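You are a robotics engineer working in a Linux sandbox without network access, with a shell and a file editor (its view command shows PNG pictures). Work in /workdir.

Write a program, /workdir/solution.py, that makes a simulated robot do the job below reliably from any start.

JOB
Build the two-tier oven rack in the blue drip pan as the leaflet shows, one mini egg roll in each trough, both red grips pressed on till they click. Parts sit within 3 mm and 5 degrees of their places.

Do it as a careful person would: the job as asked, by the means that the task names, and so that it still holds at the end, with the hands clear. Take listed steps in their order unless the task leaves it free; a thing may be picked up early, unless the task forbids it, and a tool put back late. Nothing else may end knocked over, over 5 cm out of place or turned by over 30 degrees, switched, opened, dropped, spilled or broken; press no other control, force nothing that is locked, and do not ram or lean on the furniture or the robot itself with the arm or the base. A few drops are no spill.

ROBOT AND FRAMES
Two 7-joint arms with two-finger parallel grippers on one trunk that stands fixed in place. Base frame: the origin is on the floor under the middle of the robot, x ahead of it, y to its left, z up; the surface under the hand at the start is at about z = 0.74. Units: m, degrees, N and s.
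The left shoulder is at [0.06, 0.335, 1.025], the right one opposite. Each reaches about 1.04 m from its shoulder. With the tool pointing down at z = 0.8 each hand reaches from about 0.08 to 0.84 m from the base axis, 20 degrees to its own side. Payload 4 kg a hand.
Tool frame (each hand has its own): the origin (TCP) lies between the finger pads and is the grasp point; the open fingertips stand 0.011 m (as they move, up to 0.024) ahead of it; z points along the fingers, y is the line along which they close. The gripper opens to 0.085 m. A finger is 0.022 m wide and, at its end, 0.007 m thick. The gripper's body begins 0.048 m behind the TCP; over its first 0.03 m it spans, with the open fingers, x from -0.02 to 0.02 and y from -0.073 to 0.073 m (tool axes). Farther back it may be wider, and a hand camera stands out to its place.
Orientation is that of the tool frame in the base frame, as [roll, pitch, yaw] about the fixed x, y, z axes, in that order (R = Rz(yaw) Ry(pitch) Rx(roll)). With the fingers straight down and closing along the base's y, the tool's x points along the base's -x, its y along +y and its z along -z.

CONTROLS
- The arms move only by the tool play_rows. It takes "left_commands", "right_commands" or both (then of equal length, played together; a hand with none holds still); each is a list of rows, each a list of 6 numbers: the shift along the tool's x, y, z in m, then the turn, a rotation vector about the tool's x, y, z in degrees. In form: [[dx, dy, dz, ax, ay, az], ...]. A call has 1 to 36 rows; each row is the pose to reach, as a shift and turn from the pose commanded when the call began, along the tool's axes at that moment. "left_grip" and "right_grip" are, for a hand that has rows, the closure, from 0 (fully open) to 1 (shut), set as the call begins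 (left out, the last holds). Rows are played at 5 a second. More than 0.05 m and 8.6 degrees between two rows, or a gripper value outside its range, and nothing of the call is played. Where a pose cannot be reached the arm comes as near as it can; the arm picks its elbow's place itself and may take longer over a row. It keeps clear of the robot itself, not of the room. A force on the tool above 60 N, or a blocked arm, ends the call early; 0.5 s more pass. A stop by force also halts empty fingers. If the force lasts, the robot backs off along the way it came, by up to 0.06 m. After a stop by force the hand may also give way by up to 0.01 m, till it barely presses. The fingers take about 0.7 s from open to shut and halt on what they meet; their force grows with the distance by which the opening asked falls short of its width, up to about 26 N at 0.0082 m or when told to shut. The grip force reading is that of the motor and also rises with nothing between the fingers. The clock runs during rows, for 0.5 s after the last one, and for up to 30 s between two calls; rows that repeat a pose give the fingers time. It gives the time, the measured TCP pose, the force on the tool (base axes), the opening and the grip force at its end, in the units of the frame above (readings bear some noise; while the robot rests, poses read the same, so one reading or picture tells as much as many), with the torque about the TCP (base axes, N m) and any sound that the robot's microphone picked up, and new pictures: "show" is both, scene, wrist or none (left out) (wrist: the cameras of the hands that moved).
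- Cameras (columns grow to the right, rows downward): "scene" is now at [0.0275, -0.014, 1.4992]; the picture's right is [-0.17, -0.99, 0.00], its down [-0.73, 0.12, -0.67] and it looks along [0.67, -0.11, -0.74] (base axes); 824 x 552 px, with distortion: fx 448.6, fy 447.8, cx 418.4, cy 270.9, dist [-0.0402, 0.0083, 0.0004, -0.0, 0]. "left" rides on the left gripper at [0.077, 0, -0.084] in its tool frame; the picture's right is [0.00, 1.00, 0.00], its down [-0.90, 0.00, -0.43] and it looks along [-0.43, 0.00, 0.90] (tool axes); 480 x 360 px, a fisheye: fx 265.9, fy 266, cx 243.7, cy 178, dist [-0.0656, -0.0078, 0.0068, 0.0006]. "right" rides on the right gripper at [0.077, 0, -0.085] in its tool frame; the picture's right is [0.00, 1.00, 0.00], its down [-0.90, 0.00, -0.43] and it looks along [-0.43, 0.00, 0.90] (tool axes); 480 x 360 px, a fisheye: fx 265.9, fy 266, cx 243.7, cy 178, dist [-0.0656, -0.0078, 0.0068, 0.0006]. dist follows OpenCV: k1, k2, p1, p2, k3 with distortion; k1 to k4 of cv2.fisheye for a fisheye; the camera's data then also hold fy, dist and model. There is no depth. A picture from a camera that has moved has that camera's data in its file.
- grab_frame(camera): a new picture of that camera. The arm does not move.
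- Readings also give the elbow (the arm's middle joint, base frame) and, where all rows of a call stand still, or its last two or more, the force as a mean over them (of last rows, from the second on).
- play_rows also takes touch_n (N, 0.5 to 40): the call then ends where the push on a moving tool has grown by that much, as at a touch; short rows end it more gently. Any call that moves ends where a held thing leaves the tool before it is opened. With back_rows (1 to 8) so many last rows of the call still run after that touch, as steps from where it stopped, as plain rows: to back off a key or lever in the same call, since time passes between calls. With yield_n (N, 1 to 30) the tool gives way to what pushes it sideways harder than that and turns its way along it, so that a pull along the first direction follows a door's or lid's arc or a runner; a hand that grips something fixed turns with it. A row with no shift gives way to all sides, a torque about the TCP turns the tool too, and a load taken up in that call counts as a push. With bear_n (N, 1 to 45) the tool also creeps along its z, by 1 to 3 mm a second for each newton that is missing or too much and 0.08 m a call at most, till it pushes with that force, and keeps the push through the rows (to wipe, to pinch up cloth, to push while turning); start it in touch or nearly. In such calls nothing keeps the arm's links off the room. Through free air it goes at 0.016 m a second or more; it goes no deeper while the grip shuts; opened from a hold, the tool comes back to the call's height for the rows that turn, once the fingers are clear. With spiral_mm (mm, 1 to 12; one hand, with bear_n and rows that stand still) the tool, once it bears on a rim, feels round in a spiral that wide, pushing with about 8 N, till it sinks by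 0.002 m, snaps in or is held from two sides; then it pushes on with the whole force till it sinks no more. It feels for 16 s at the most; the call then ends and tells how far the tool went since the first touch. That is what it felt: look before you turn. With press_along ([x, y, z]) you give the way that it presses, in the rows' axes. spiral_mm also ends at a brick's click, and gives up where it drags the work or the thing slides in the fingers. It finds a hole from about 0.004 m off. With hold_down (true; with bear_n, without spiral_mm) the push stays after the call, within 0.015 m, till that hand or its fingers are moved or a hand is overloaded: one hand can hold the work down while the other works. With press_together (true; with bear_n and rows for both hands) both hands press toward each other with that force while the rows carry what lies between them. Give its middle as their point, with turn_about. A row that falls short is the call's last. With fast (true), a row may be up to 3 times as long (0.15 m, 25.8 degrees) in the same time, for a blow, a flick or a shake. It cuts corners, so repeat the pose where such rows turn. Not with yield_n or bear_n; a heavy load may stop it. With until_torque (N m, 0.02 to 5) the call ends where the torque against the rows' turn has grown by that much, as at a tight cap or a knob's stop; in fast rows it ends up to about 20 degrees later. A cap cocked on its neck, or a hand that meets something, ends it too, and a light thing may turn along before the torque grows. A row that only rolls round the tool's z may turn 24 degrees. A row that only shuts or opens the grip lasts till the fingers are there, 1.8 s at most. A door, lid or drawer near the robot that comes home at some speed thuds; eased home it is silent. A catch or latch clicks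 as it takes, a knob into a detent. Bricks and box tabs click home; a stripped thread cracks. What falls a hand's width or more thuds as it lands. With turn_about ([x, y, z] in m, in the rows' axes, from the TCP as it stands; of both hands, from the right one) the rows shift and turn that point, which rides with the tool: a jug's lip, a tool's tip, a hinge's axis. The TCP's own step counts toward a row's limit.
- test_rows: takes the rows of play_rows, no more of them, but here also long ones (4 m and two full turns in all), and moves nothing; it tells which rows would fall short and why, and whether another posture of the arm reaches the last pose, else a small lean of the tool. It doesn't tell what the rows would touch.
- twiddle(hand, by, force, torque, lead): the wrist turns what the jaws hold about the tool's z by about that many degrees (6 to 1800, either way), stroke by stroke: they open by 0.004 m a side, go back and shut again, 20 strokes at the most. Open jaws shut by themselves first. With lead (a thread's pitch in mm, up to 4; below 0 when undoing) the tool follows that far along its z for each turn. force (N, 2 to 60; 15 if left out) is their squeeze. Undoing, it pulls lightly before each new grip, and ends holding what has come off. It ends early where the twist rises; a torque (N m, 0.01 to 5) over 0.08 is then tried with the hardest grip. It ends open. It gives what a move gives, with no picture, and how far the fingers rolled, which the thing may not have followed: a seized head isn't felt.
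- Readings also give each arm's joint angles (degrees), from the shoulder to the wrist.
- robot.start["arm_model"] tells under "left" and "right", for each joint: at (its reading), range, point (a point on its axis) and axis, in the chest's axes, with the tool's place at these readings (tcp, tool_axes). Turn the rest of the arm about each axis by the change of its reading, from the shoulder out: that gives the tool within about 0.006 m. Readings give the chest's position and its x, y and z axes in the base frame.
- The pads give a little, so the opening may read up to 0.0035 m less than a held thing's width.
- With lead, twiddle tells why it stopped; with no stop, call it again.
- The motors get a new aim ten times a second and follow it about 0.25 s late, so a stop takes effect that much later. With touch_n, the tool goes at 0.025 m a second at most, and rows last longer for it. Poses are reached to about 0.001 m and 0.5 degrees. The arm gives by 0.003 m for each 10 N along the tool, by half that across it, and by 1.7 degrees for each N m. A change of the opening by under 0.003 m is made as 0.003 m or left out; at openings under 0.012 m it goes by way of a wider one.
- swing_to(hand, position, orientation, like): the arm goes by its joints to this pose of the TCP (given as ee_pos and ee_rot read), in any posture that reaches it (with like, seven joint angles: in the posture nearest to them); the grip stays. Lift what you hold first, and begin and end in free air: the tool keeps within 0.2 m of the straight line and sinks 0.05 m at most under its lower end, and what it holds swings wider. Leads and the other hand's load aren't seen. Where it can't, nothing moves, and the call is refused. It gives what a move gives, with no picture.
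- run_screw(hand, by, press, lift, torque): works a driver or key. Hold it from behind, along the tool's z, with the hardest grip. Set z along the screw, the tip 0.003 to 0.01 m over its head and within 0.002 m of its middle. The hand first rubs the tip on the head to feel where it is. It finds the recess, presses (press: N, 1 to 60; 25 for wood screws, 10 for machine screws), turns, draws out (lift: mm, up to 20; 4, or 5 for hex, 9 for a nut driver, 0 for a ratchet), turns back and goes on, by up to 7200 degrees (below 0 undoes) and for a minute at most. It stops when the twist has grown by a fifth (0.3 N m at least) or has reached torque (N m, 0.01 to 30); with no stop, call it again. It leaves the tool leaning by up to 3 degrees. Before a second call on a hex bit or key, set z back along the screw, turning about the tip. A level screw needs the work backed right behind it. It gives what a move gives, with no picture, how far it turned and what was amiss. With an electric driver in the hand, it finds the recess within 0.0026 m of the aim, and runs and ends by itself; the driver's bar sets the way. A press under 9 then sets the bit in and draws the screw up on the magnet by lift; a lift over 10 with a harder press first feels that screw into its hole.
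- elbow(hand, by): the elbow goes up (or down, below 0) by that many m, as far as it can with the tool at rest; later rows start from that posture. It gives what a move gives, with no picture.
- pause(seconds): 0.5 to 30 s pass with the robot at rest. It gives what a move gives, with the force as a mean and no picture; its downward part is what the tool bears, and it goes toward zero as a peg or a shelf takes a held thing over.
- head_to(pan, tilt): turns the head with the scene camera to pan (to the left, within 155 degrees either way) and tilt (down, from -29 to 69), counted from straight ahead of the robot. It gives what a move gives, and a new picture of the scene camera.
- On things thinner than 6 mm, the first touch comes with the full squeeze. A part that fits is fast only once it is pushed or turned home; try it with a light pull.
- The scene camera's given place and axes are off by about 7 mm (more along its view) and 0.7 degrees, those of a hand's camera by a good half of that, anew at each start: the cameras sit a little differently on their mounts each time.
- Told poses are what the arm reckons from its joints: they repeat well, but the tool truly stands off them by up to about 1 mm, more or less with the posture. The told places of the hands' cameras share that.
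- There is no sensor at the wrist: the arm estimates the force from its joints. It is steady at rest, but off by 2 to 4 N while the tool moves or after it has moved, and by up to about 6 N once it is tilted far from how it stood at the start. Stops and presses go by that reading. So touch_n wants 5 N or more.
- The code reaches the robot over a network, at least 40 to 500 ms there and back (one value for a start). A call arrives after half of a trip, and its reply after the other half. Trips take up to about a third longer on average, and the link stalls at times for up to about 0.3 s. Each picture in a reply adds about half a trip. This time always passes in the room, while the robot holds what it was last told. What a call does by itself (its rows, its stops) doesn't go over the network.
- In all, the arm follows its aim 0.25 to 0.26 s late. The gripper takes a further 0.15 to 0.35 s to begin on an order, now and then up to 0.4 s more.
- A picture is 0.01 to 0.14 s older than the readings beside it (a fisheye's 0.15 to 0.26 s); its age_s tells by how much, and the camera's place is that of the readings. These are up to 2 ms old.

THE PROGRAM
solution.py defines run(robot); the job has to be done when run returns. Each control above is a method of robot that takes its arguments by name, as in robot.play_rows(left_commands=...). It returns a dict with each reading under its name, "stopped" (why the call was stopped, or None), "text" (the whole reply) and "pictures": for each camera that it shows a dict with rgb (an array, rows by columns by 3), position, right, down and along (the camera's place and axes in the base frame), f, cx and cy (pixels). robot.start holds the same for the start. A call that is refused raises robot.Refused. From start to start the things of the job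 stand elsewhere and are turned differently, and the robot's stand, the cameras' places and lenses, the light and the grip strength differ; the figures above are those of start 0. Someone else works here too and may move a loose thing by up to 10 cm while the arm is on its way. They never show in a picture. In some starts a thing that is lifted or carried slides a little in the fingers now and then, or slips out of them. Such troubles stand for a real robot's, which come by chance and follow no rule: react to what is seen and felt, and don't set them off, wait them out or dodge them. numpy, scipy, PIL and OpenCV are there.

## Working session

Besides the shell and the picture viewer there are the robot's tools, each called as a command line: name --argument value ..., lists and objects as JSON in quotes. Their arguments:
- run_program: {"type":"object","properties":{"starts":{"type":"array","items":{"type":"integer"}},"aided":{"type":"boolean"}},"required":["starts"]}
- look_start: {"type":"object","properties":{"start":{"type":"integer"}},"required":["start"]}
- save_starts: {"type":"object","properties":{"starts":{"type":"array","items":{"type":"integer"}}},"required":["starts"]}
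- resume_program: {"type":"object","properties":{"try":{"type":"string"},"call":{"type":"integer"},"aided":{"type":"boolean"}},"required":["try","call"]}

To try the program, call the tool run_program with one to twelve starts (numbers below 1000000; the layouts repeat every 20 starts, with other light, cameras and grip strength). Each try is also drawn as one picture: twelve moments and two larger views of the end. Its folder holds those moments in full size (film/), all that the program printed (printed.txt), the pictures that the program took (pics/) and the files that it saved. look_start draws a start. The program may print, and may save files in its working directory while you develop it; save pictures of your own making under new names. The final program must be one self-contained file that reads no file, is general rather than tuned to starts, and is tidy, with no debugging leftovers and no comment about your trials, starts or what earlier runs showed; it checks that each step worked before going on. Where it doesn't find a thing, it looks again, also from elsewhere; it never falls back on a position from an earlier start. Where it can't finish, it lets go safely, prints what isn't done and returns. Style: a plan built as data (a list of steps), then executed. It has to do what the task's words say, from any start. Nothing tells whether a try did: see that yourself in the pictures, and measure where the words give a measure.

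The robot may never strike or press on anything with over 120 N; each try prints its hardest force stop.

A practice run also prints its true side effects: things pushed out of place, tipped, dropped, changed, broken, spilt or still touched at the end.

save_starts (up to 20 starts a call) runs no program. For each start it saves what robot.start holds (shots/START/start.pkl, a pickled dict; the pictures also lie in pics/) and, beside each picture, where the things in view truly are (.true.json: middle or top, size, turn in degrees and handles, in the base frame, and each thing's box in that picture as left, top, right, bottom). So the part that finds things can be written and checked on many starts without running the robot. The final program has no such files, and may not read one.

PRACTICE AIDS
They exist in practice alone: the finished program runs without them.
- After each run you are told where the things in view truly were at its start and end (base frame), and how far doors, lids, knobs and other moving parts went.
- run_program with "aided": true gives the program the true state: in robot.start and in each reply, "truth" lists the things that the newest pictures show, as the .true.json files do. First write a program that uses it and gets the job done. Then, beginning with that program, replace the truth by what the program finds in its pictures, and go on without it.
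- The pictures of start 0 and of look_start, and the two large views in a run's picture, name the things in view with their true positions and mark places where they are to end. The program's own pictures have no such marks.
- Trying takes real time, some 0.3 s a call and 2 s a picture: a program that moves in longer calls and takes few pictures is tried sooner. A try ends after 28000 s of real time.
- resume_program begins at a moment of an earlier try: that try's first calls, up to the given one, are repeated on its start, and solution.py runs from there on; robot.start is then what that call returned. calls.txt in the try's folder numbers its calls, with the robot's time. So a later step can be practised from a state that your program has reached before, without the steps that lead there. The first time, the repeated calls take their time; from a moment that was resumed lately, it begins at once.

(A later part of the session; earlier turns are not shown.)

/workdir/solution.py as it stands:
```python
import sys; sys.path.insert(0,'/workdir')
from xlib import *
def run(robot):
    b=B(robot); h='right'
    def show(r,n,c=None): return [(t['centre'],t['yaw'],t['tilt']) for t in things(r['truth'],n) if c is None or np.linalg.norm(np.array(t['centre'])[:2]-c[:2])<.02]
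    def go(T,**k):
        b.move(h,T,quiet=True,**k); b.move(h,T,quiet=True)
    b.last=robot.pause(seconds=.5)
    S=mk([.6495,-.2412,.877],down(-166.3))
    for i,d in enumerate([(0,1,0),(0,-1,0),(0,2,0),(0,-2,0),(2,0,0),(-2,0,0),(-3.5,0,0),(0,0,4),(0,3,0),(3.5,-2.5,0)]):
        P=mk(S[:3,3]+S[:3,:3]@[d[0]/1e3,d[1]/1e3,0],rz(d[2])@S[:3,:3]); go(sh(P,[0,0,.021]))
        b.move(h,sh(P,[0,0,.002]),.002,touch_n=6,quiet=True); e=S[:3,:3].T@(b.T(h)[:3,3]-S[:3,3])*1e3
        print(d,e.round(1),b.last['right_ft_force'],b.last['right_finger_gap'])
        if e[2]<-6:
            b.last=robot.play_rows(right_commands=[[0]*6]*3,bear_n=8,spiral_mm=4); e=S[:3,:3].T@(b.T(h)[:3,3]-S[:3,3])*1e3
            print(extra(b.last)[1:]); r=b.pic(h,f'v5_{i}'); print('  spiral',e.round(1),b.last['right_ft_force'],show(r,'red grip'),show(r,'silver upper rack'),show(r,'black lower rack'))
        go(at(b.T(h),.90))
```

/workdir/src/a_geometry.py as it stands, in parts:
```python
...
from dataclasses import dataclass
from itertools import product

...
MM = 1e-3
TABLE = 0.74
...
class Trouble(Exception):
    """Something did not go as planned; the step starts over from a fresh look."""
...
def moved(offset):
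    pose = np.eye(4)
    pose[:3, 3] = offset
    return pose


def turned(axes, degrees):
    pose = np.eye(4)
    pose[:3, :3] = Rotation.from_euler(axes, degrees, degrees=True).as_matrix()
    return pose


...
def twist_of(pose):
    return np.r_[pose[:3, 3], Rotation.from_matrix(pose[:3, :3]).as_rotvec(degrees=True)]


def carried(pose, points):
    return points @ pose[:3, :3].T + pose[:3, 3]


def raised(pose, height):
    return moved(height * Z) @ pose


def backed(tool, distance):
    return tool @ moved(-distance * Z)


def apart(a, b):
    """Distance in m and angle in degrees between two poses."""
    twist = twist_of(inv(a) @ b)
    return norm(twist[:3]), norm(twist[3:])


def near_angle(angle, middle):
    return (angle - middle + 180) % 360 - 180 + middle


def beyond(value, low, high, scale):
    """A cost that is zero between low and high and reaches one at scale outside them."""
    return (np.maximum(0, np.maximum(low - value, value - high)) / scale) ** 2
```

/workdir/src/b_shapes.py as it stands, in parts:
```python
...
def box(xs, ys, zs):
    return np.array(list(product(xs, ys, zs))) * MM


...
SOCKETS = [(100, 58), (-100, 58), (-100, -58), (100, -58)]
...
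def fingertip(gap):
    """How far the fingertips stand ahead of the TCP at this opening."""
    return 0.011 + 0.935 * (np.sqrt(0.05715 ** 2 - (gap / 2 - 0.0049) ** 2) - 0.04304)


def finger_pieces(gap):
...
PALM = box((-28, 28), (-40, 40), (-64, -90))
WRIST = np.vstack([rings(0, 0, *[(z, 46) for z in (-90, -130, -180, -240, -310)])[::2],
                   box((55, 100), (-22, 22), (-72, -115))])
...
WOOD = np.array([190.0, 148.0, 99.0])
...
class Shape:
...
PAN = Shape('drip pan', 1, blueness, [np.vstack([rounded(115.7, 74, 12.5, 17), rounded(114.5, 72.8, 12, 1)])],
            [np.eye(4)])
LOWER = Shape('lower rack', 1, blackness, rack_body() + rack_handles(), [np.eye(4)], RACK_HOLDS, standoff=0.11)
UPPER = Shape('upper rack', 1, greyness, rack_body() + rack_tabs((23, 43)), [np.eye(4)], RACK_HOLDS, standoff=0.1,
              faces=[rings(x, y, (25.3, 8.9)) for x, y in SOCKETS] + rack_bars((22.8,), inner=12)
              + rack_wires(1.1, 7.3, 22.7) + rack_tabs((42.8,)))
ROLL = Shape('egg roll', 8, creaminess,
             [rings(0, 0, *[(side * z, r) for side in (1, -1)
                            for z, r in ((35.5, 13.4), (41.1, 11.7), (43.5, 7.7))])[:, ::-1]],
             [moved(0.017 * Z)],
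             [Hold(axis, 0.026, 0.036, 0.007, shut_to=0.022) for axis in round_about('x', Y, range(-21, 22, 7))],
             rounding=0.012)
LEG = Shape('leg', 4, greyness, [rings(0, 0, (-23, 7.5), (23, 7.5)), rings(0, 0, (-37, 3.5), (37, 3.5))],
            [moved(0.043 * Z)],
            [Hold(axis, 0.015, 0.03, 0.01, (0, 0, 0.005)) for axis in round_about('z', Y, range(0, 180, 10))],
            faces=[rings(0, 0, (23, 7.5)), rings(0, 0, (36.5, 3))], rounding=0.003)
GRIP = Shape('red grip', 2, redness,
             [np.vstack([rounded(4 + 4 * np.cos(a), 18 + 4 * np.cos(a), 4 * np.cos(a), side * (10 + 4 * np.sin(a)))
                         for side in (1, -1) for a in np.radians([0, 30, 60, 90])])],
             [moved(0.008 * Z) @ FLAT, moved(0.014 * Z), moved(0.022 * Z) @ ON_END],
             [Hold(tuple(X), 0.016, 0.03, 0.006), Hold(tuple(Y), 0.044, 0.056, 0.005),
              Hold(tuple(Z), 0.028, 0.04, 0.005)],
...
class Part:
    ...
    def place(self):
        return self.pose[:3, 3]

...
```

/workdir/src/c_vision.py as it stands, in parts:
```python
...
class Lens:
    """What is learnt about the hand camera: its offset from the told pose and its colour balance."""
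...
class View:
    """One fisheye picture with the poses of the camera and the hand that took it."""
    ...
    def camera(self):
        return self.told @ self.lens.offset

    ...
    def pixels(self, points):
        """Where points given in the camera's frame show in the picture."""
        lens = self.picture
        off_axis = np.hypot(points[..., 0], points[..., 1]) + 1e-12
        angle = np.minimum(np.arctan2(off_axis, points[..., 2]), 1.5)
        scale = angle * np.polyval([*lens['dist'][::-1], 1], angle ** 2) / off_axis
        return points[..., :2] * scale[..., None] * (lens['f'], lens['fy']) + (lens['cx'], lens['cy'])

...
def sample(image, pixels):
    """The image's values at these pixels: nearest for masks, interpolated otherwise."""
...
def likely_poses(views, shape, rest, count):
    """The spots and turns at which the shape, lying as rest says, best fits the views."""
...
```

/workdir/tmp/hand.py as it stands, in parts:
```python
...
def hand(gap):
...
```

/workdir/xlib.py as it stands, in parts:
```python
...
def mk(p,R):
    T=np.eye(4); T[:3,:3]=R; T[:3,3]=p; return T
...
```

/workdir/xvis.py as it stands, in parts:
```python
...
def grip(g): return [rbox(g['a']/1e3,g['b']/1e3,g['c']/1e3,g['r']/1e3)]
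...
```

```bash
cd /workdir; python -c "
import pickle
for n in (12,13):
    r=pickle.load(open(f'runs/008_start0/x_g{n}.pkl','rb')); print(r['pictures']['right']['position'],r['state']['right_ee_pos'],r['state']['stopped'])"
cd src; cat > d_arm.py <<'E'
# ---------------------------------------------------------------- reach and clearance
# A stance is [x, y, z, heading, lean, tilt]: the camera looks toward heading, and lean raises it.

SHOULDER = np.array([0.06, -0.335, 1.025])
UPPER_ARM, FOREARM, HAND = 0.421, 0.314, 0.309
EASY_HEADING = -155          # the middle of the last joint's travel
DOWN = turned('y', 180)
CAMERA = np.array([0.077, 0, -0.085])
SIGHT = np.array([-0.31, 0, 0.95])   # a ray of the camera that passes well clear of the fingers


def stance_of(tool, heading=EASY_HEADING):
    angles = Rotation.from_matrix((tool @ DOWN)[:3, :3]).as_euler('ZYX', degrees=True)
    return np.r_[tool[:3, 3], near_angle(angles[0], heading), angles[1:]]


def tool_at(stance):
    return moved(stance[:3]) @ turned('ZYX', stance[3:]) @ DOWN


def stances_between(corners, stride):
    stances = []
    for start, end in zip(corners, corners[1:]):
        count = int(max(norm((end - start)[:3]) / stride, abs(end - start)[3:].sum() / 7.5)) + 1
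        stances += [*np.linspace(start, end, count + 1)[1:], end]
    return stances


def strain(tool):
    """A cost that grows as this pose takes the arm's joints toward their ends; huge beyond them."""
    arm = tool[:3, 3] - HAND * tool[:3, 2] - SHOULDER
    span = norm(arm)
    if not 0.272 < span < 0.722:
        return 100 + beyond(span, 0.272, 0.722, 0.01)
    arm /= span
    along = (span ** 2 + FOREARM ** 2 - UPPER_ARM ** 2) / (2 * span * FOREARM)
    forearm = along * arm - np.sqrt((1 - along ** 2) / (1 - arm[2] ** 2)) * (Z - arm[2] * arm)
    bend = np.degrees(np.arccos(np.clip(forearm @ tool[:3, 2], -1, 1)))
    heading = near_angle(np.degrees(np.arctan2(-tool[0, 1], tool[1, 1])), EASY_HEADING)
    return (beyond(span, 0.33, 0.68, 0.03) + beyond(bend, 25, 100, 10) + 100 * (bend > 115)
            + beyond(heading - EASY_HEADING, -120, 130, 35) + 100 * (abs(heading - EASY_HEADING) > 172))


@cache
def hand_points(gap):
    fingers = [np.linspace(piece[:4], piece[-4:], 5).reshape(-1, 3) for piece in finger_pieces(gap)]
    return np.vstack([*fingers, PALM, WRIST])


@cache
def blocks(shape):
    """Middles and half sizes of the boxes round a shape's pieces, and points spread over them."""
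    low, high = (np.array([end(piece, axis=0) for piece in shape.solid]) for end in (np.min, np.max))
    points = np.array(list(product(*np.linspace(low.min(axis=0), high.max(axis=0), 5).T)))
    return (low + high) / 2, (high - low) / 2, points


def crowding(points, parts, margin):
    """A cost for each part that these points come nearer to than margin."""
    cost = 0
    for part in parts:
        middles, halves, spread = blocks(part.shape)
        local = carried(inv(part.pose), points)
        local = local[((local > spread[0] - margin) & (local < spread[-1] + margin)).all(axis=1)]
        if len(local):
            out = abs(local[:, None] - middles) - halves + part.shape.rounding
            gap = (norm(np.maximum(out, 0), axis=2) + np.minimum(out.max(axis=2), 0)).min() - part.shape.rounding
            cost += min(beyond(gap, margin, np.inf, margin / 2), 30)
    return cost


# ---------------------------------------------------------------- the arm

class Arm:
    def __init__(self, robot):
        self.robot, self.reading = robot, robot.start
        self.lens = Lens(np.eye(4))
        self.heard = ''

    def pose_of(self, side):
        return moved(self.reading[side + '_ee_pos']) @ turned('xyz', self.reading[side + '_ee_rot'])

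    @property
    def tool(self):
        return self.pose_of('right')

    @property
    def stance(self):
        return stance_of(self.tool, EASY_HEADING + self.reading['right_joint angles'][6])

    @property
    def gap(self):
        return self.reading['right_finger_gap']

    @property
    def squeeze(self):
        return self.reading['right_gripper_force']

    def play(self, rows, side='right', **options):
        """Plays the rows and tells whether a touch ended them."""
        try:
            self.reading = self.robot.play_rows(**{side + '_commands': np.array(rows, float).tolist()}, **options)
        except self.robot.Refused as refusal:
            raise Trouble(f'a move was refused: {refusal}')
        self.heard += ''.join(line for line in self.reading['text'].splitlines() if line.startswith('heard'))
        stopped = self.reading['stopped']
        if stopped and 'spiral_mm' not in options and 'as much as was asked' not in stopped:
            raise Trouble(stopped)
        return bool(stopped)

    def follow(self, corners, stride=0.04, **options):
        """Goes through these stances in straight stretches; tells whether a touch stopped it."""
        tools = [tool_at(stance) for stance in stances_between([self.stance, *corners], stride)]
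        while tools:
            rows = [twist_of(inv(self.tool) @ tool) for tool in tools[:36]]
            rows = list(takewhile(lambda row: norm(row[3:]) < 165, rows))
            if self.play(rows, **options):
                return True
            tools = tools[len(rows):]
        return False

    def glide(self, *tools, **options):
        heading = self.stance[3]
        return self.follow([stance_of(tool, heading) for tool in tools], **options)

    def settle(self, tool, within=0.003):
        """Goes straight to this pose, and makes up for what it falls short."""
        for _ in range(3):
            distance, angle = apart(self.tool, tool)
            if distance < within and angle < 500 * within:
                return
            self.glide(tool)
        if apart(self.tool, tool)[0] > 0.004:
            raise Trouble('the arm did not get there')

    def touch(self, *tools, force, stride=0.002):
        return self.glide(*tools, stride=stride, touch_n=force)

    def bear(self, force, rows, **options):
        """Pushes straight down with this force."""
        self.play(np.zeros((rows, 6)), bear_n=force, press_along=(-self.tool[2, :3]).tolist(), **options)

    def open_to(self, gap):
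        self.play(np.zeros((1, 6)), right_grip=closure(gap))

    def look(self):
        self.play(np.zeros((1, 6)), show='wrist')
        return View(self.reading['pictures']['right'], self.tool, self.gap, self.lens)

    def park_left(self, place):
        """Takes the left hand level out of the right one's way."""
        tool = self.pose_of('left')
        shift = tool[:3, :3].T @ np.r_[place - tool[:2, 3], 0]
        self.play(np.linspace(np.zeros(6), np.r_[shift, 0, 0, 0], int(norm(shift) / 0.04) + 2)[1:], side='left')
        if norm(self.pose_of('left')[:2, 3] - place) > 0.08:
            raise Trouble('the left hand is in the way')


def closure(gap):
    return float(np.clip(1 - gap / 0.0852, 0, 1))


E
cat > e_job.py <<'E'
# ---------------------------------------------------------------- what the robot knows of the table

def obstacle(xs, ys, zs, rounding=0.001):
    return Shape('obstacle', 0, None, [box(xs, ys, zs)], [], rounding=rounding)


LEAFLET = obstacle((0, 200), (-330, 330), (0, 310))
TRUNK = obstacle((-200, 130), (-200, 200), (0, 1700), 0.05)
SUPPORTS = {ROLL: obstacle((-72, 72), (-38, 38), (-17, -5)), LEG: obstacle((-25, 25), (-25, 25), (-43, -23), 0.008)}

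SURVEYS = [[(0.46, 0.08, 1.0, -90, 15, 0), (0.46, -0.12, 1.0, -90, 15, 0),
            (0.44, -0.32, 1.0, -90, 15, 0), (0.58, -0.53, 1.0, -90, 15, 0)],
           [(0.64, -0.5, 1.02, -180, 15, 0), (0.42, -0.48, 0.98, -180, 0, 0), (0.52, -0.2, 1.02, -180, 20, 0),
            (0.42, -0.15, 0.98, -180, 0, 0), (0.42, 0.1, 0.98, -180, 0, 0), (0.55, 0.14, 0.98, -200, 25, 0)]]
CALIBRATION = [(-60, 15, 0.3), (-60, -10, 0.19), (-150, 30, 0.2), (-150, -20, 0.24), (-240, -10, 0.19),
               (-240, 15, 0.3)]          # heading, lean and distance


def lying(shift, turn):
    """The slack of a part whose height and level are set by what it rests on."""
    return np.array([shift, shift, 0.0003, 0, 0, turn])


def convincing(found):
    return found.share > 0.6 and found.count >= 12


class Bench:
    """The parts as last seen, and the moves and looks that keep clear of them."""

    def __init__(self, robot):
        self.arm = Arm(robot)
        self.table = TABLE
        self.parts, self.fixtures = [], [Part(TRUNK, np.eye(4))]
        self.held = self.in_hand = None
        self.front = 0.5         # at this x the hand passes in front of the leaflet

    def one(self, shape):
        return next(part for part in self.parts if part.shape is shape)

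    def loose(self, shape):
        return [part for part in self.parts if part.shape is shape and not part.built]

    def others(self, *skipped):
        return [part for part in self.parts + self.fixtures if part not in (self.held, *skipped)]

    def bulk(self, gap):
        """Points that stand for the hand and its load, in the tool's frame."""
        load = [carried(self.in_hand, blocks(self.held.shape)[2])] if self.held else []
        return np.vstack([hand_points(round(gap, 3)), *load])

    def travel(self, tool, gap=None):
        """Goes up, across and down to this pose, as low as is clear, and round the front if need be."""
        start, end = self.arm.stance, stance_of(tool)
        points, others = self.bulk(max(self.arm.gap, gap or 0)), self.others()
        best, lowest = (np.inf, None), max(start[2], end[2])
        for height, detour in product(lowest + np.arange(0, 0.2, 0.015), (0, 1)):
            cost = 15 * (height - lowest) + 0.4 * detour
            if cost > best[0]:
                continue
            across = [np.r_[stance[:2], height, stance[3:]] for stance in (start, end)]
            if detour:
                across[1:1] = [np.r_[self.front, stance[1:]] for stance in across]
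            tools = [tool_at(stance) for stance in stances_between([across[0], *across], 0.025)]
            cost += sum(crowding(carried(t, points), others, 0.016) + (strain(t) > 100) for t in tools)
            best = min(best, (cost, across), key=itemgetter(0))
        self.arm.follow([*best[1], end], **({'right_grip': closure(gap)} if gap else {}))
        self.arm.settle(tool)

    def look(self):
        view = self.arm.look()
        if self.held:
            self.held.pose = view.tool @ self.in_hand
        return view

    def look_at(self, point, distance, heading, lean=15):
        """Looks at a point from about this side, as far as reach and room allow."""
        def tool_for(angles):
            turn = tool_at([0, 0, 0, *angles, 0])
            return moved(point - carried(turn, CAMERA + distance * SIGHT)) @ turn

        def cost(angles):
            tool = tool_for(angles)
            return (((angles[0] - heading) / 40) ** 2 + ((angles[1] - lean) / 25) ** 2 + strain(tool)
                    + crowding(carried(tool, self.bulk(self.arm.gap)), self.others(), 0.02))

        self.travel(tool_for(min(product(range(-300, 1, 15), range(-30, 41, 10)), key=cost)))
        return self.look()

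    def covers(self, part, pose):
        return [other for other in self.parts if other is not part
                and other.place[2] > pose[2, 3] - 0.002 and norm(other.place - pose[:3, 3]) < 0.25]

    def seen(self, part, view, slack):
        """Corrects the part's pose from the view, if it shows there."""
        found = match([view], part.shape, part.pose, slack, self.covers(part, part.pose))
        if convincing(found):
            part.pose = found.pose
        return convincing(found)

    def relocate(self, part, view, slack):
        """Corrects the part's pose from the view; where it doesn't show, looks for it anew."""
        if self.seen(part, view, slack):
            return
        if not self.seen(part, self.look_at(part.place, 0.24, self.arm.stance[3]), slack):
            self.survey([part.shape])
            raise Trouble(f'the {part.shape.name} was not where it had been')
        self.travel(view.tool)

    def search(self, shape, views):
        """The loose parts of this shape that the views show."""
        built = [part for part in self.parts if part.shape is shape and part.built]
        wanted, finds = shape.count - len(built), []
        for rest in shape.rests:
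            for pose in likely_poses(views, shape, raised(rest, self.table), shape.count + 4):
                found = match(views, shape, pose, np.array([0.01, 0.01, 0.002, 0, 0, 10]))
                if found.share > 0.75 and found.count >= 12:
                    found.pose[2, 3] = pose[2, 3]
                    finds.append(found)
        parts = []
        for found in sorted(finds, key=lambda found: -found.share):
            if all(norm(found.pose[:2, 3] - part.place[:2]) > 0.022 for part in parts + built):
                parts.append(Part(shape, facing(found.pose, X if shape is ROLL else -Y)))
        return parts[:wanted]

    def survey(self, shapes):
        """Looks the whole table over for these shapes, and once more from elsewhere for those not seen."""
        for stances in SURVEYS:
            views = []
            for stance in stances:
                self.travel(tool_at(stance), None if self.held else 0.085)
                views.append(self.look())
            self.arm.lens.gains = wood_gains(views)
            for shape in list(shapes):
                self.parts = [part for part in self.parts if part not in self.loose(shape)]
                self.parts += self.search(shape, views)
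            shapes = [shape for shape in shapes if not self.loose(shape)]
            if not shapes:
                return
        raise Trouble('found no ' + ' and no '.join(shape.name for shape in shapes))

    def calibrate(self):
        """Learns the camera's true place on the hand, and the table's height, from views round the lower rack."""
        rack = self.one(LOWER)
        views = [self.look_at(rack.place + 0.02 * Z, distance, heading, lean)
                 for heading, lean, distance in CALIBRATION]
        found = match(views, LOWER, rack.pose, np.array([0.01, 0.01, 0.002, 0, 0, 5]),
                      lens_slack=np.repeat([0.005, 0.5], 3), spans=(14, 10, 8, 6, 4, 3, 2, 2))
        if found.share < 0.8:
            raise Trouble('the views of the lower rack do not agree')
        self.arm.lens.offset = self.arm.lens.offset @ found.lens_offset
        self.table = found.pose[2, 3]


def facing(pose, direction):
    """Of a part's two like ends, the pose with its x axis toward direction."""
    return pose if pose[:3, 0] @ direction >= 0 else turned_about(pose, 180)


def turned_about(pose, yaw):
    return moved(pose[:3, 3]) @ turned('z', yaw) @ moved(-pose[:3, 3]) @ pose


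def wood_gains(views):
    """Colour gains that bring the table top to the colour WOOD."""
    r, g, b = np.vstack([view.picture['rgb'][~view.blind] for view in views]).T.astype(float)
    wood = (r > g) & (g > 1.15 * b) & (r > 1.6 * b) & (r > 60)
    return WOOD / np.median([r[wood], g[wood], b[wood]], axis=1)


# ---------------------------------------------------------------- handling

@dataclass
class Move:
    """A grasp (the tool in the part's frame) and where it takes the part."""
    cost: float
    hold: Hold
    grasp: np.ndarray
    goal: np.ndarray


def grasps(pose, holds):
    """Every way to come at a part lying so from above: its hold and the tool's pose in the part's frame."""
    for hold, sign in product(holds, (1, -1)):
        y = sign * pose[:3, :3] @ hold.axis
        if abs(y[2]) < 0.37:
            z = (y[2] * y - Z) / np.sqrt(1 - y[2] ** 2)
            frame = moved(hold.point)
            frame[:3, :3] = pose[:3, :3].T @ np.c_[np.cross(y, z), y, z]
            for lean in range(-50, 51, 5):
                yield hold, backed(frame @ turned('y', lean), fingertip(hold.width) - hold.depth)


def awkwardness(tool, shape, hold, others):
    """What it costs to have the hand at this pose, and just short of it."""
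    if tool[2, 2] > -0.6:
        return np.inf
    cost = (np.degrees(np.arccos(-tool[2, 2].clip(-1, 1))) / 35) ** 2 + (tool[2, 1] / 0.25) ** 2
    cost += max(strain(tool), strain(backed(tool, shape.standoff)), strain(raised(tool, 0.09)))
    return cost if cost > 100 else cost + crowding(carried(tool, hand_points(hold.opening)), others, 0.01)


def above_floor(grasp, hold, shape, pose):
    """The grasp, drawn back till the fingertips clear what the part stands on at this pose."""
    reach = hold.opening / 2 + 0.007
    tips = np.array(list(product((-0.011, 0.011), (-reach, reach), (fingertip(hold.width),))))
    tool = pose @ grasp
    short = Part(shape, pose).bottom + 0.002 - carried(tool, tips)[:, 2].min()
    return backed(grasp, max(0, short) / max(-tool[2, 2], 0.5))


@dataclass
class Step:
    words: str
    shape: Shape
    base: Shape
    offset: tuple            # where the part belongs in the base's frame, in mm


@dataclass
class Fit:
    """How a shape goes home."""
    yaws: tuple              # the turns on its base that are all right
    entry: float             # how far above its place it first meets the base
    hover: float             # how far above its place it waits for a last look
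    within: tuple            # how near its place it has to be seen afterward, in m and degrees


FITS = {LOWER: Fit((0, 180), 0.015, 0.07, (0.0015, 1.2)),
        ROLL: Fit((90,), 0.012, 0.06, (0.0025, 4)),
        LEG: Fit(tuple(range(0, 360, 10)), 0.014, 0.045, (0.003, 5)),
        UPPER: Fit((0, 180), 0.014, 0.04, (0.003, 2)),
        GRIP: Fit((0, 180), 0.016, 0.04, (0.003, 5))}
DITHER = [(0, 0), (0, 0), (1.5, 0), (-1.5, 0), (0, 1.5), (0, -1.5), (2, 2), (-2, -2), (2, -2), (-2, 2)]
IN_HAND_SLACK = np.array([0.003, 0.0003, 0.003, 0.3, 4, 0.3])


class Builder(Bench):
    def best_move(self, part, pose, goals, holds, skipped=()):
        """The least awkward grasp that takes the part from pose to one of the goals."""
        shape, others = part.shape, self.others(part, *skipped)
        beside = [other for other in others if other.shape is not SUPPORTS.get(shape)]
        starts = []
        for hold, grasp in grasps(pose, holds):
            if (goals[0] @ grasp)[2, 2] < -0.6 or (goals[-1] @ grasp)[2, 2] < -0.6:
                grasp = above_floor(grasp, hold, shape, pose)
                starts.append((awkwardness(pose @ grasp, shape, hold, beside), hold, grasp))
        best = Move(np.inf, None, None, None)
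        for cost, hold, grasp in sorted(starts, key=itemgetter(0)):
            if cost >= min(best.cost, 100):
                break
            for goal in goals:
                total = cost + awkwardness(goal @ grasp, shape, hold, others)
                if total < best.cost:
                    best = Move(total, hold, above_floor(grasp, hold, shape, goal), goal)
        return best

    def take(self, part, move):
        """Has a last look at the part, grasps it and lifts it clear."""
        shape, hold = part.shape, move.hold
        if move.cost > 100:
            raise Trouble(f'the {shape.name} is out of reach')
        self.travel(backed(part.pose @ move.grasp, shape.standoff), hold.opening)
        self.relocate(part, self.look(), lying(0.006, 0 if shape is LEG else 5))
        tool = part.pose @ move.grasp
        self.arm.settle(backed(tool, 0.04), 0.0007)
        if self.arm.touch(tool, force=9, stride=0.005) and apart(self.arm.tool, tool)[0] > 0.003:
            self.arm.glide(backed(tool, shape.standoff))
            raise Trouble(f'the fingers met something on their way to the {shape.name}')
        self.arm.open_to(hold.shut_to)
        if not self.holding(hold):
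            self.let_go(hold.opening, shape.standoff)
            raise Trouble(f'the fingers did not close on the {shape.name}')
        off = (inv(self.arm.tool) @ tool)[:3, 3] * (1, 0, 1)
        self.held, self.hold, self.origin = part, hold, part.pose
        self.in_hand = moved(off) @ inv(move.grasp)
        self.arm.glide(raised(self.arm.tool, 0.035), stride=0.012)

    def holding(self, hold):
        if hold.shut_to:
            return self.arm.squeeze > 1
        return abs(self.arm.gap - hold.width + 0.001) < 0.004

    def let_go(self, gap, distance):
        if self.held:
            self.held.pose = self.arm.tool @ self.in_hand
        self.held = None
        self.arm.open_to(gap)
        self.arm.settle(backed(self.arm.tool, distance), 0.005)

    def check_load(self, view):
        """Makes sure that the part is still held, and corrects its pose in the hand."""
        part = self.held
        if not self.holding(self.hold):
            raise Trouble(f'the {part.shape.name} has slipped out of the hand')
        if part.shape is not LEG:
            found = match([view], part.shape, part.pose, IN_HAND_SLACK,
                          pivot=view.tool @ moved((fingertip(self.hold.width) - 0.008) * Z))
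            if convincing(found):
                part.pose, self.in_hand = found.pose, inv(view.tool) @ found.pose

    def tool_for(self, goal):
        return goal @ inv(self.in_hand)

    def short_of(self, goal):
        return (self.arm.tool @ self.in_hand)[2, 3] - goal[2, 3]

    def lower(self, goal, entry, force):
        """Lowers the part on to its place till it touches; tells how far above the place it stopped."""
        tool = self.tool_for(goal)
        self.arm.settle(raised(tool, entry + 0.007), 0.0005)
        for _ in range(2):
            self.arm.touch(raised(tool, -0.003), force=force)
            if self.short_of(goal) < 0.003:
                break
        return self.short_of(goal)

    def lay(self, goal, entry):
        tool = self.tool_for(goal)
        self.arm.settle(raised(tool, entry + 0.015), 0.0007)
        self.arm.touch(raised(tool, 0.0005), force=6, stride=0.004)
        return self.short_of(goal) < 0.004

    def rest(self, goal, entry):
        return self.lower(goal, entry, 7) < 0.003

    def plug(self, goal, entry):
        if self.lower(goal, entry, 8) > 0.007:
            self.arm.bear(8, 3, spiral_mm=6)
        return self.short_of(goal) < 0.007

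    def click(self, goal, entry):
        self.arm.heard = ''
        if self.lower(goal, entry, 7) > 0.007:
            return False
        for force in (17, 23, 30):
            self.arm.bear(force, 10)
            if 'snap' in self.arm.heard or 'click' in self.arm.heard:
                return True
        return False

    def seat(self, base, local):
        """Brings the held part to its place on the base, aiming anew after each miss."""
        shape = self.held.shape
        fit = FITS[shape]
        go_home = {ROLL: self.lay, LEG: self.plug, GRIP: self.click}.get(shape, self.rest)
        self.travel(raised(self.tool_for(base.pose @ local), fit.hover))
        for aside in DITHER:
            view = self.look()
            self.check_load(view)
            self.relocate(base, view, lying(0.002, 1))
            goal = base.pose @ moved(np.r_[aside, 0] * MM) @ local
            if go_home(goal, fit.entry):
                return
            self.arm.glide(raised(self.arm.tool, fit.hover - self.short_of(goal)), stride=0.01)
        raise Trouble(f'the {shape.name} does not go into its place')

    def set_down(self, goal):
        self.travel(raised(self.tool_for(goal), 0.03))
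        self.check_load(self.look())
        self.lower(goal, 0.003, 6)
        part = self.held
        self.let_go(self.hold.opening, part.shape.standoff)
        part.pose = goal

    def stage_poses(self, rest):
        """Poses on the stretch of table that the two racks have left free."""
        return [moved([*spot, self.table]) @ turned('z', yaw) @ rest
                for spot, yaw in product(self.stage, range(0, 360, 30))]

    def find_slot(self, grip):
        """Looks at the faces where the grip's slot may be, and turns its pose round if it is on the far one."""
        slot = np.array([(0, y, -0.014) for y in np.linspace(-0.009, 0.009, 7)])
        beside = slot + 0.0048 * X
        for _ in range(2):
            normal = grip.pose[:3, 2]
            heading = np.degrees(np.arctan2(normal[1], normal[0])) if abs(normal[2]) < 0.5 else EASY_HEADING
            view = self.look_at(grip.place, 0.17, EASY_HEADING + near_angle(2 * (heading - EASY_HEADING), 0) / 2, -15)
            self.relocate(grip, view, lying(0.006, 5))
            toward = (view.camera[:3, 3] - grip.place) @ grip.pose[:3, 2] / norm(view.camera[:3, 3] - grip.place)
            if abs(toward) > 0.3:
                if toward > 0:
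                    grip.pose = grip.pose @ turned('y', 180)
                red = view.picture['rgb'][..., 0].astype(np.float32)
                level = [np.median(sample(red, view.pixels(carried(inv(view.camera) @ grip.pose, points))[None]))
                         for points in (slot, beside, beside * (-1, 1, 1))]
                if level[0] > 0.75 * min(level[1:]):
                    grip.pose = grip.pose @ turned('y', 180)
                return
        raise Trouble('the slot of the grip cannot be seen')

    def stand_up(self, grip):
        """Turns the grip over, a quarter turn at a time, till it stands on its slot on the free table."""
        self.find_slot(grip)
        while grip.pose[2, 2] < 0.9:
            flat = abs(grip.pose[2, 0]) > 0.9
            rests = [GRIP.rests[1]] if flat else [GRIP.rests[0], GRIP.rests[0] @ turned('z', 180)]
            goals = [pose for rest in rests for pose in self.stage_poses(rest)]
            move = self.best_move(grip, grip.pose, goals, GRIP.holds[1:])
            if move.cost > 5.5:
                as_it_lies = moved([*-grip.place[:2], -self.table]) @ grip.pose
                ready = min(self.stage_poses(as_it_lies),
                            key=lambda pose: self.best_move(grip, pose, [move.goal] if move.hold else goals,
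                                                            GRIP.holds[1:]).cost)
                if apart(ready, grip.pose)[0] > 0.02 or apart(ready, grip.pose)[1] > 20:
                    move = self.best_move(grip, grip.pose, [ready], GRIP.holds)
            self.take(grip, move)
            self.set_down(move.goal)

    def prepare(self):
        """Finds the parts and learns the camera."""
        self.arm.park_left(np.array([0.35, 0.5]))
        self.parts, self.fixtures = [], self.fixtures[:1]
        self.survey(SHAPES)
        pan, lower, upper = (self.one(shape).place[:2] for shape in (PAN, LOWER, UPPER))
        self.front = pan[0] - 0.03
        self.fixtures.append(Part(LEAFLET, moved([pan[0] + 0.11, pan[1], self.table]) @ turned('y', 25)))
        self.fixtures += [Part(SUPPORTS[part.shape], part.pose) for part in self.parts if part.shape in SUPPORTS]
        self.stage = [lower + share * (upper - lower) for share in (0.15, 0.4, 0.65)]
        self.calibrate()
        for part in self.parts:
            part.pose[2, 3] += self.table - part.bottom if part.shape not in SUPPORTS else self.table - TABLE
        pan = self.one(PAN)
        self.relocate(pan, self.look_at(pan.place, 0.24, -90), lying(0.01, 5))

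    def build(self, step):
        """Takes one part to its place and makes sure that it sits there."""
        shape, fit, base = step.shape, FITS[step.shape], self.one(step.base)
        if not self.loose(shape):
            self.survey([shape])
        part = max(self.loose(shape), key=lambda part: norm(part.place - SHOULDER))
        if shape is GRIP:
            self.stand_up(part)
        places = [moved(np.array(step.offset) * MM) @ turned('z', yaw) for yaw in fit.yaws]
        move = self.best_move(part, part.pose, [base.pose @ place for place in places],
                              shape.holds[:1] if shape is GRIP else shape.holds, [self.one(PAN)])
        self.take(part, move)
        local = inv(base.pose) @ move.goal
        self.seat(base, local)
        self.let_go(self.hold.width + 0.006, shape.standoff)
        part.pose = base.pose @ local
        view = self.look()
        self.relocate(base, view, lying(0.002, 1))
        shown = self.seen(part, view, lying(0.003, 0 if shape is LEG else 3))
        distance, angle = apart(part.pose, base.pose @ local)
        if distance > fit.within[0] or angle > fit.within[1]:
            raise Trouble(f'the {shape.name} sits {distance / MM:.1f} mm and {angle:.1f} degrees off its place')
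        if shape in (LOWER, UPPER):
            part.pose = facing(part.pose, base.pose[:3, 0])
        part.built = True


SHAPES = [PAN, LOWER, UPPER, ROLL, LEG, GRIP]
PLAN = [
    Step('lower rack into the pan', LOWER, PAN, (0, 0, 4)),
    *[Step(f'egg roll into the lower trough at {x} mm', ROLL, LOWER, (x, 0, 25)) for x in (-66, -22, 22, 66)],
    *[Step(f'leg into the socket at {x}, {y} mm', LEG, LOWER, (x, y, 49)) for x, y in SOCKETS],
    Step('upper rack on to the legs', UPPER, LOWER, (0, 0, 72)),
    *[Step(f'red grip on to the tab at {x} mm', GRIP, UPPER, (x, 0, 42)) for x in (-100, 100)],
    *[Step(f'egg roll into the upper trough at {x} mm', ROLL, UPPER, (x, 0, 25)) for x in (-66, 66, -22, 22)],
]


def run(robot):
    builder = Builder(robot)
    builder.prepare()
    for step in PLAN:
        for attempt in range(3):
            try:
                builder.build(step)
                print('done:', step.words)
                break
            except Trouble as trouble:
                print(f'{step.words}: {trouble}')
                if builder.held:
                    return
        else:
            return
    builder.travel(tool_at((0.42, -0.4, 1.0, -150, 0, 0)))
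E
sed -i 's/^from itertools import product/from functools import cache\nfrom itertools import product, takewhile\nfrom operator import itemgetter/' a_geometry.py
sed -i "s/^@dataclass(frozen=True)\nclass Hold/XX/" b_shapes.py
cd ..; cat > mk.sh <<'E'
#!/bin/sh
# mk.sh dev|final
cd /workdir; cat src/a_*.py src/b_*.py src/c_*.py src/d_*.py src/e_*.py > main.py
if [ "$1" = final ]; then cp main.py solution.py; else cat main.py dev.py > solution.py; fi
python -c "import solution"
E
chmod +x mk.sh
cat > dev.py <<'E'


# ================================================================ DEV HARNESS
import pickle, time, os
np.set_printoptions(suppress=True, linewidth=200, precision=2)
NAMES = {PAN: 'blue drip pan', LOWER: 'black lower rack', UPPER: 'silver upper rack', ROLL: 'mini egg roll', LEG: 'rack leg', GRIP: 'red grip'}
CENTRE = {PAN: .009, LOWER: .023, UPPER: .022}
DEV = dict(n=0, calls=0, truth=[], cases=[], views={}, bench=None, t0=time.process_time())
_print = print
def print(*a): _print(f"[{DEV['calls']}]", *a, flush=True)
def true_of(shape, pose, truth):
    c = carried(pose, np.array([0, 0, CENTRE.get(shape, 0)]))
    L = [t for t in truth if t['name'] == NAMES[shape]]
    if not L: return None
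    t = min(L, key=lambda t: norm(t['centre'] - c)); d = (c - t['centre']) * 1e3
    if shape is GRIP and norm(d) > 25: return None
    ax = pose[:3, 1 if shape is GRIP else 0]; yaw = np.degrees(np.arctan2(ax[1], ax[0]))
    if shape is GRIP and t['tilt'] > 45: yaw += 90
    return d, (0 if shape is LEG else near_angle(2 * (yaw - t['yaw']), 0) / 2), t
def err(shape, pose, truth):
    e = true_of(shape, pose, truth)
    return '-' if e is None else '(%.1f %.1f %.1f|%.1f t%d)' % (*e[0], e[1], e[2]['tilt'])
_play = Arm.play
def play(self, rows, side='right', **o):
    DEV['calls'] += 1
    try: return _play(self, rows, side, **o)
    finally:
        r = self.reading; x = [l[:170] for l in r['text'].split('\n') if not l.startswith(('left_', 'right_', 'chest', 'head pan', 'clock', 'right joints', 'left joints')) and 'as much as was asked' not in l and 'picture' not in l]
        if x: print('   text', x)
        DEV.setdefault('log', []).append((DEV['calls'], o, len(rows), {k: v for k, v in r.items() if k.startswith('right') or k in ('stopped', 'clock')}))
Arm.play = play
_look = Arm.look
def look(self):
    v = _look(self); v.truth = self.reading.get('truth', []); v.id = DEV['calls']; b = DEV['bench']
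    DEV['views'][v.id] = dict(picture={**v.picture, 'rgb': cv2.imencode('.png', v.picture['rgb'][..., ::-1])[1]}, tool=v.tool, gap=v.gap, truth=v.truth,
        parts=[(p.shape.name, p.pose.copy(), p.built, p is b.held) for p in b.parts], in_hand=b.in_hand, offset=self.lens.offset.copy(), gains=self.lens.gains)
    if b.held and v.truth: print('   load', b.held.shape.name, err(b.held.shape, v.tool @ b.in_hand, v.truth), 'gap %.1f F %.1f' % (self.gap * 1e3, self.squeeze))
    return v
Arm.look = look
_match = match
def match(views, shape, pose, slack, covers=(), pivot=None, **k):
    m = _match(views, shape, pose, slack, covers, pivot, **k)
    truth = [t for v in views for t in v.truth]
    DEV['cases'].append(dict(views=[v.id for v in views], shape=shape.name, pose=pose.copy(), slack=slack, covers=[(p.shape.name, p.pose.copy()) for p in covers], pivot=pivot, k=k, out=(m.pose.copy(), m.share, m.count), gains=views[0].lens.gains, offset=views[0].lens.offset.copy()))
    if len(views) == 1 or 'lens_slack' in k:
        print('   fit', shape.name, 'held' if pivot is not None else '', '%.2f/%d' % (m.share, m.count), 'moved %.1f %.1f' % tuple(np.array(apart(pose, m.pose)) * (1e3, 1)), err(shape, m.pose, truth), *([twist_of(m.lens_offset) * [1e3, 1e3, 1e3, 1, 1, 1], 'table %.4f' % m.pose[2, 3]] if 'lens_slack' in k else []))
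    e = true_of(shape, m.pose, truth)
    if CHEAT and len(views) == 1 and e is not None and (not convincing(m) or norm(e[0]) > 3.5):
        e0 = true_of(shape, pose, truth)
        if e0 is not None and norm(e0[0]) < 20:
            print('   CHEAT', shape.name); m.pose = turned_about(moved(-e0[0] * 1e-3 * (norm(e0[0]) > 1.5)) @ pose, -e0[1] * (abs(e0[1]) > 1)); m.share, m.count = 1, 99
    return m
_search = Bench.search
def search(self, shape, views):
    parts = _search(self, shape, views); truth = [t for v in views for t in v.truth]
    print('search', shape.name, len(parts), *[err(shape, p.pose, truth) if truth else p.place * 1e3 for p in parts])
    if CHEAT and truth and shape is not GRIP:
        T = {tuple(t['centre']): t for t in truth if t['name'] == NAMES[shape]}.values(); built = [p for p in self.parts if p.shape is shape and p.built]
        good = [p for p in parts if norm(true_of(shape, p.pose, truth)[0]) < 14]
        for t in T:
            if all(norm(p.place[:2] - t['centre'][:2]) > .02 for p in good + built):
                print('   CHEAT add', t['centre']); good.append(Part(shape, facing(moved(np.array(t['centre']) - Z * CENTRE.get(shape, 0)) @ turned('z', t['yaw']), X if shape is ROLL else -Y)))
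        parts = good
    return parts
Bench.search = search
_take = Builder.take
def take(self, part, move):
    if move.hold: print('take', part.shape.name, 'cost %.1f' % move.cost, stance_of(part.pose @ move.grasp), '->', stance_of(move.goal @ move.grasp))
    _take(self, part, move); print('   took gap %.1f F %.1f' % (self.arm.gap * 1e3, self.arm.squeeze), self.arm.reading['right_joint angles'])
Builder.take = take
_lower = Builder.lower
def lower(self, goal, entry, force):
    r = _lower(self, goal, entry, force); print('   lowered short %.1f' % (r * 1e3), self.arm.reading['right_ft_force'], self.arm.reading['right_joint angles']); return r
Builder.lower = lower
_init = Bench.__init__
def init(self, robot):
    _init(self, robot); DEV['bench'] = self
Bench.__init__ = init
_run = run
CHEAT = True
def run(robot):
    try: _run(robot)
    finally:
        pickle.dump({k: DEV[k] for k in ('cases', 'views', 'log')}, open('dev.pkl', 'wb'))
        _print('\n' * 3 + '.' * 1500); print('cpu %.0f' % (time.process_time() - DEV['t0']), 'views', len(DEV['views']))
E
./mk.sh dev
```

```text
[ 0.7251 -0.2239  0.9607] [0.6503, -0.2414, 0.876] None
[ 0.7254 -0.2238  1.0091] [0.6495, -0.241, 0.925] None
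```

run_program --starts '[0]' --aided true

```text
start 0: the program ran to its end; ended at 169 s after 78 calls; force stops 0; side effects: none; picture: runs/012_start0/film.png
truly, at the start (base frame, m): blue drip pan middle [0.626, -0.146, 0.749], turned -76.0 degrees; black lower rack middle [0.457, -0.426, 0.763], turned -94.0 degrees; silver upper rack middle [0.653, -0.443, 0.762], turned -95.0 degrees; rack leg middle [0.479, -0.093, 0.783], turned -99.0 degrees; rack leg middle [0.473, -0.132, 0.783], turned -99.0 degrees; rack leg middle [0.466, -0.172, 0.783], turned -99.0 degrees; rack leg middle [0.459, -0.211, 0.783], turned -99.0 degrees; mini egg roll middle [0.518, 0.224, 0.757], turned 7.0 degrees; mini egg roll middle [0.524, 0.172, 0.757], turned 7.0 degrees; mini egg roll middle [0.53, 0.121, 0.757], turned 7.0 degrees; mini egg roll middle [0.536, 0.069, 0.757], turned 7.0 degrees; mini egg roll middle [0.637, 0.238, 0.757], turned 7.0 degrees; mini egg roll middle [0.643, 0.186, 0.757], turned 7.0 degrees; mini egg roll middle [0.649, 0.134, 0.757], turned 7.0 degrees; mini egg roll middle [0.655, 0.083, 0.757], turned 7.0 degrees; red grip middle [0.39, -0.178, 0.748], turned 45.0 degrees
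truly, at the end (base frame, m): blue drip pan middle [0.626, -0.146, 0.749], turned -76.0 degrees; black lower rack middle [0.627, -0.146, 0.767], turned -76.0 degrees; silver upper rack middle [0.653, -0.443, 0.762], turned -95.0 degrees; rack leg middle [0.479, -0.093, 0.783], turned -99.0 degrees; rack leg middle [0.473, -0.132, 0.783], turned -99.0 degrees; rack leg middle [0.466, -0.172, 0.783], turned -99.0 degrees; rack leg middle [0.459, -0.211, 0.783], turned -99.0 degrees; mini egg roll middle [0.518, 0.224, 0.757], turned 7.0 degrees; mini egg roll middle [0.524, 0.172, 0.757], turned 7.0 degrees; mini egg roll middle [0.53, 0.121, 0.757], turned 7.0 degrees; mini egg roll middle [0.536, 0.069, 0.757], turned 7.0 degrees; mini egg roll middle [0.609, -0.083, 0.769], turned 14.0 degrees; mini egg roll middle [0.625, -0.124, 0.769], turned 14.0 degrees; mini egg roll middle [0.646, 0.172, 0.757], turned 7.0 degrees; mini egg roll middle [0.655, 0.083, 0.757], turned 7.0 degrees; red grip middle [0.39, -0.178, 0.748], turned 45.0 degrees
.5, 59.0, -43.9]
[64]    load egg roll (-0.3 -1.1 -0.8|-0.1 t1) gap 23.6 F 2.6
[64]    fit egg roll held 0.75/66 moved 5.1 7.9 (2.3 -0.2 -5.1|0.8 t1)
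[64]    CHEAT egg roll
[64]    fit lower rack  0.77/553 moved 0.9 0.1 (2.3 -1.1 -1.1|0.3 t0)
[71]    fit lower rack  0.73/609 moved 0.4 0.0 (2.4 -0.9 -1.4|0.3 t0)
[71]    fit egg roll  0.90/99 moved 3.7 0.6 (2.5 -1.8 -1.1|-0.3 t3)
[71] egg roll into the lower trough at -22 mm: the egg roll sits 3.6 mm and 0.6 degrees off its place
[71] take egg roll cost 5.6 [   0.65    0.13    0.77 -173.7    15.      0.  ] -> [   0.62   -0.13    0.78 -165.7    15.      0.  ]
[73]    fit egg roll  0.67/74 moved 3.3 1.2 (3.2 -1.3 -1.6|0.5 t0)
[73]    CHEAT egg roll
[78]    text ['stopped in row 4 (right hand): the held thing left the tool; the commanded pose is now the measured one']
[78] egg roll into the lower trough at -22 mm: stopped in row 4 (right hand): the held thing left the tool; the commanded pose is now the measured one



............................................................................................................................................................................................................................................................................................................................................................................................................................................................................................................................................................................................................................................................................................................................................................................................................................................................................................................................................................................................................................................................................................................................................................................................................................................................................................................................................................................................................................................................................................................................................................
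[78] cpu 9 views 21
```

```bash
cd /workdir; cut -c1-220 $(ls -d runs/* | tail -1)/printed.txt | head -150
```

```text
[9] search drip pan 1 (4.9 -3.4 0.0|-0.2 t0)
[9] search lower rack 1 (4.3 -5.5 0.0|0.4 t0)
[9] search upper rack 1 (2.6 -3.8 0.0|-0.1 t0)
[9] search egg roll 3 (5.5 -4.3 -0.0|-0.5 t0) (6.3 -3.9 -0.0|-0.0 t0) (5.1 -4.0 -0.0|-0.7 t0)
[9]    CHEAT add [0.518, 0.224, 0.757]
[9]    CHEAT add [0.524, 0.172, 0.757]
[9]    CHEAT add [0.53, 0.121, 0.757]
[9]    CHEAT add [0.536, 0.069, 0.757]
[9]    CHEAT add [0.655, 0.083, 0.757]
[9] search leg 4 (230.4 -331.7 0.0|0.0 t0) (4.3 -4.3 0.0|0.0 t0) (4.7 -4.8 0.0|0.0 t0) (4.7 -4.0 0.0|0.0 t0)
[9]    CHEAT add [0.473, -0.132, 0.783]
[9] search red grip 2 - (3.9 -5.2 0.0|-0.1 t90)
[21]    fit lower rack  0.96/4636 moved 5.4 0.6 (0.7 -1.8 -1.6|1.0 t0) [-3.2  -2.96  2.02  0.11  0.17 -0.38] table 0.7384
[23]    fit drip pan  1.00/287 moved 3.9 0.5 (1.5 -1.6 -2.4|0.4 t0)
[23] take lower rack cost 0.0 [  0.46  -0.43   0.77 -93.62   0.     0.  ] -> [  0.63  -0.15   0.77 -75.64   0.     0.  ]
[25]    fit lower rack  0.97/821 moved 5.4 0.7 (0.7 -1.5 -1.4|1.0 t0)
[29]    took gap 54.0 F 25.2 [-41.0, 41.6, -40.2, 111.3, 39.9, 41.9, 64.1]
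[31]    load lower rack (-0.2 -0.9 -2.3|0.1 t0) gap 54.0 F 25.6
[31]    fit lower rack held 0.95/943 moved 0.9 0.3 (0.6 -0.6 -2.2|0.2 t0)
[31]    fit drip pan  0.98/188 moved 0.3 0.1 (1.5 -1.8 -2.4|0.3 t0)
[35]    lowered short 0.7 [-0.6, -1.8, 1.7] [-0.6, 61.6, -39.7, 70.9, 39.8, 60.9, 61.1]
[38]    fit drip pan  1.00/230 moved 0.5 0.1 (1.5 -1.3 -2.4|0.4 t0)
[38]    fit lower rack  0.85/685 moved 1.5 0.1 (1.6 -1.1 -2.0|0.2 t0)
[38] done: lower rack into the pan
[38] take egg roll cost 3.7 [   0.64    0.23    0.78 -178.52   19.38  -14.86] -> [   0.61   -0.09    0.79 -170.82   19.38  -14.86]
[40]    fit egg roll  0.81/88 moved 3.7 0.3 (2.8 -1.8 -1.6|-0.2 t0)
[40]    CHEAT egg roll
[45]    took gap 23.6 F 2.6 [40.9, 65.6, -13.9, 45.5, 20.0, 46.5, -51.2]
[47]    load egg roll (-0.5 -1.4 -0.1|-0.5 t1) gap 23.6 F 2.6
[47]    fit egg roll held 0.78/71 moved 2.8 1.0 (2.1 -0.4 -0.5|-0.1 t1)
[47]    fit lower rack  0.83/523 moved 1.7 0.1 (3.1 -1.4 -1.3|0.2 t0)
[47]    CHEAT lower rack
[54]    fit lower rack  0.80/700 moved 2.9 0.0 (2.8 -0.7 -0.5|0.2 t0)
[54]    fit egg roll  0.88/96 moved 2.0 0.2 (2.7 -0.8 0.0|0.5 t4)
[54] done: egg roll into the lower trough at -66 mm
[54] take egg roll cost 3.7 [   0.64    0.18    0.77 -174.87   14.89   -7.24] -> [   0.62   -0.13    0.79 -167.69   14.89   -7.24]
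[56]    fit egg roll  0.80/87 moved 3.9 0.2 (3.1 -1.7 -1.6|0.2 t0)
[56]    CHEAT egg roll
[62]    took gap 23.6 F 2.6 [38.3, 67.4, -15.1, 39.2, 19.5, 59.0, -43.9]
[64]    load egg roll (-0.3 -1.1 -0.8|-0.1 t1) gap 23.6 F 2.6
[64]    fit egg roll held 0.75/66 moved 5.1 7.9 (2.3 -0.2 -5.1|0.8 t1)
[64]    CHEAT egg roll
[64]    fit lower rack  0.77/553 moved 0.9 0.1 (2.3 -1.1 -1.1|0.3 t0)
[71]    fit lower rack  0.73/609 moved 0.4 0.0 (2.4 -0.9 -1.4|0.3 t0)
[71]    fit egg roll  0.90/99 moved 3.7 0.6 (2.5 -1.8 -1.1|-0.3 t3)
[71] egg roll into the lower trough at -22 mm: the egg roll sits 3.6 mm and 0.6 degrees off its place
[71] take egg roll cost 5.6 [   0.65    0.13    0.77 -173.7    15.      0.  ] -> [   0.62   -0.13    0.78 -165.7    15.      0.  ]
[73]    fit egg roll  0.67/74 moved 3.3 1.2 (3.2 -1.3 -1.6|0.5 t0)
[73]    CHEAT egg roll
[78]    text ['stopped in row 4 (right hand): the held thing left the tool; the commanded pose is now the measured one']
[78] egg roll into the lower trough at -22 mm: stopped in row 4 (right hand): the held thing left the tool; the commanded pose is now the measured one



............................................................................................................................................................................................................................
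[78] cpu 9 views 21
```

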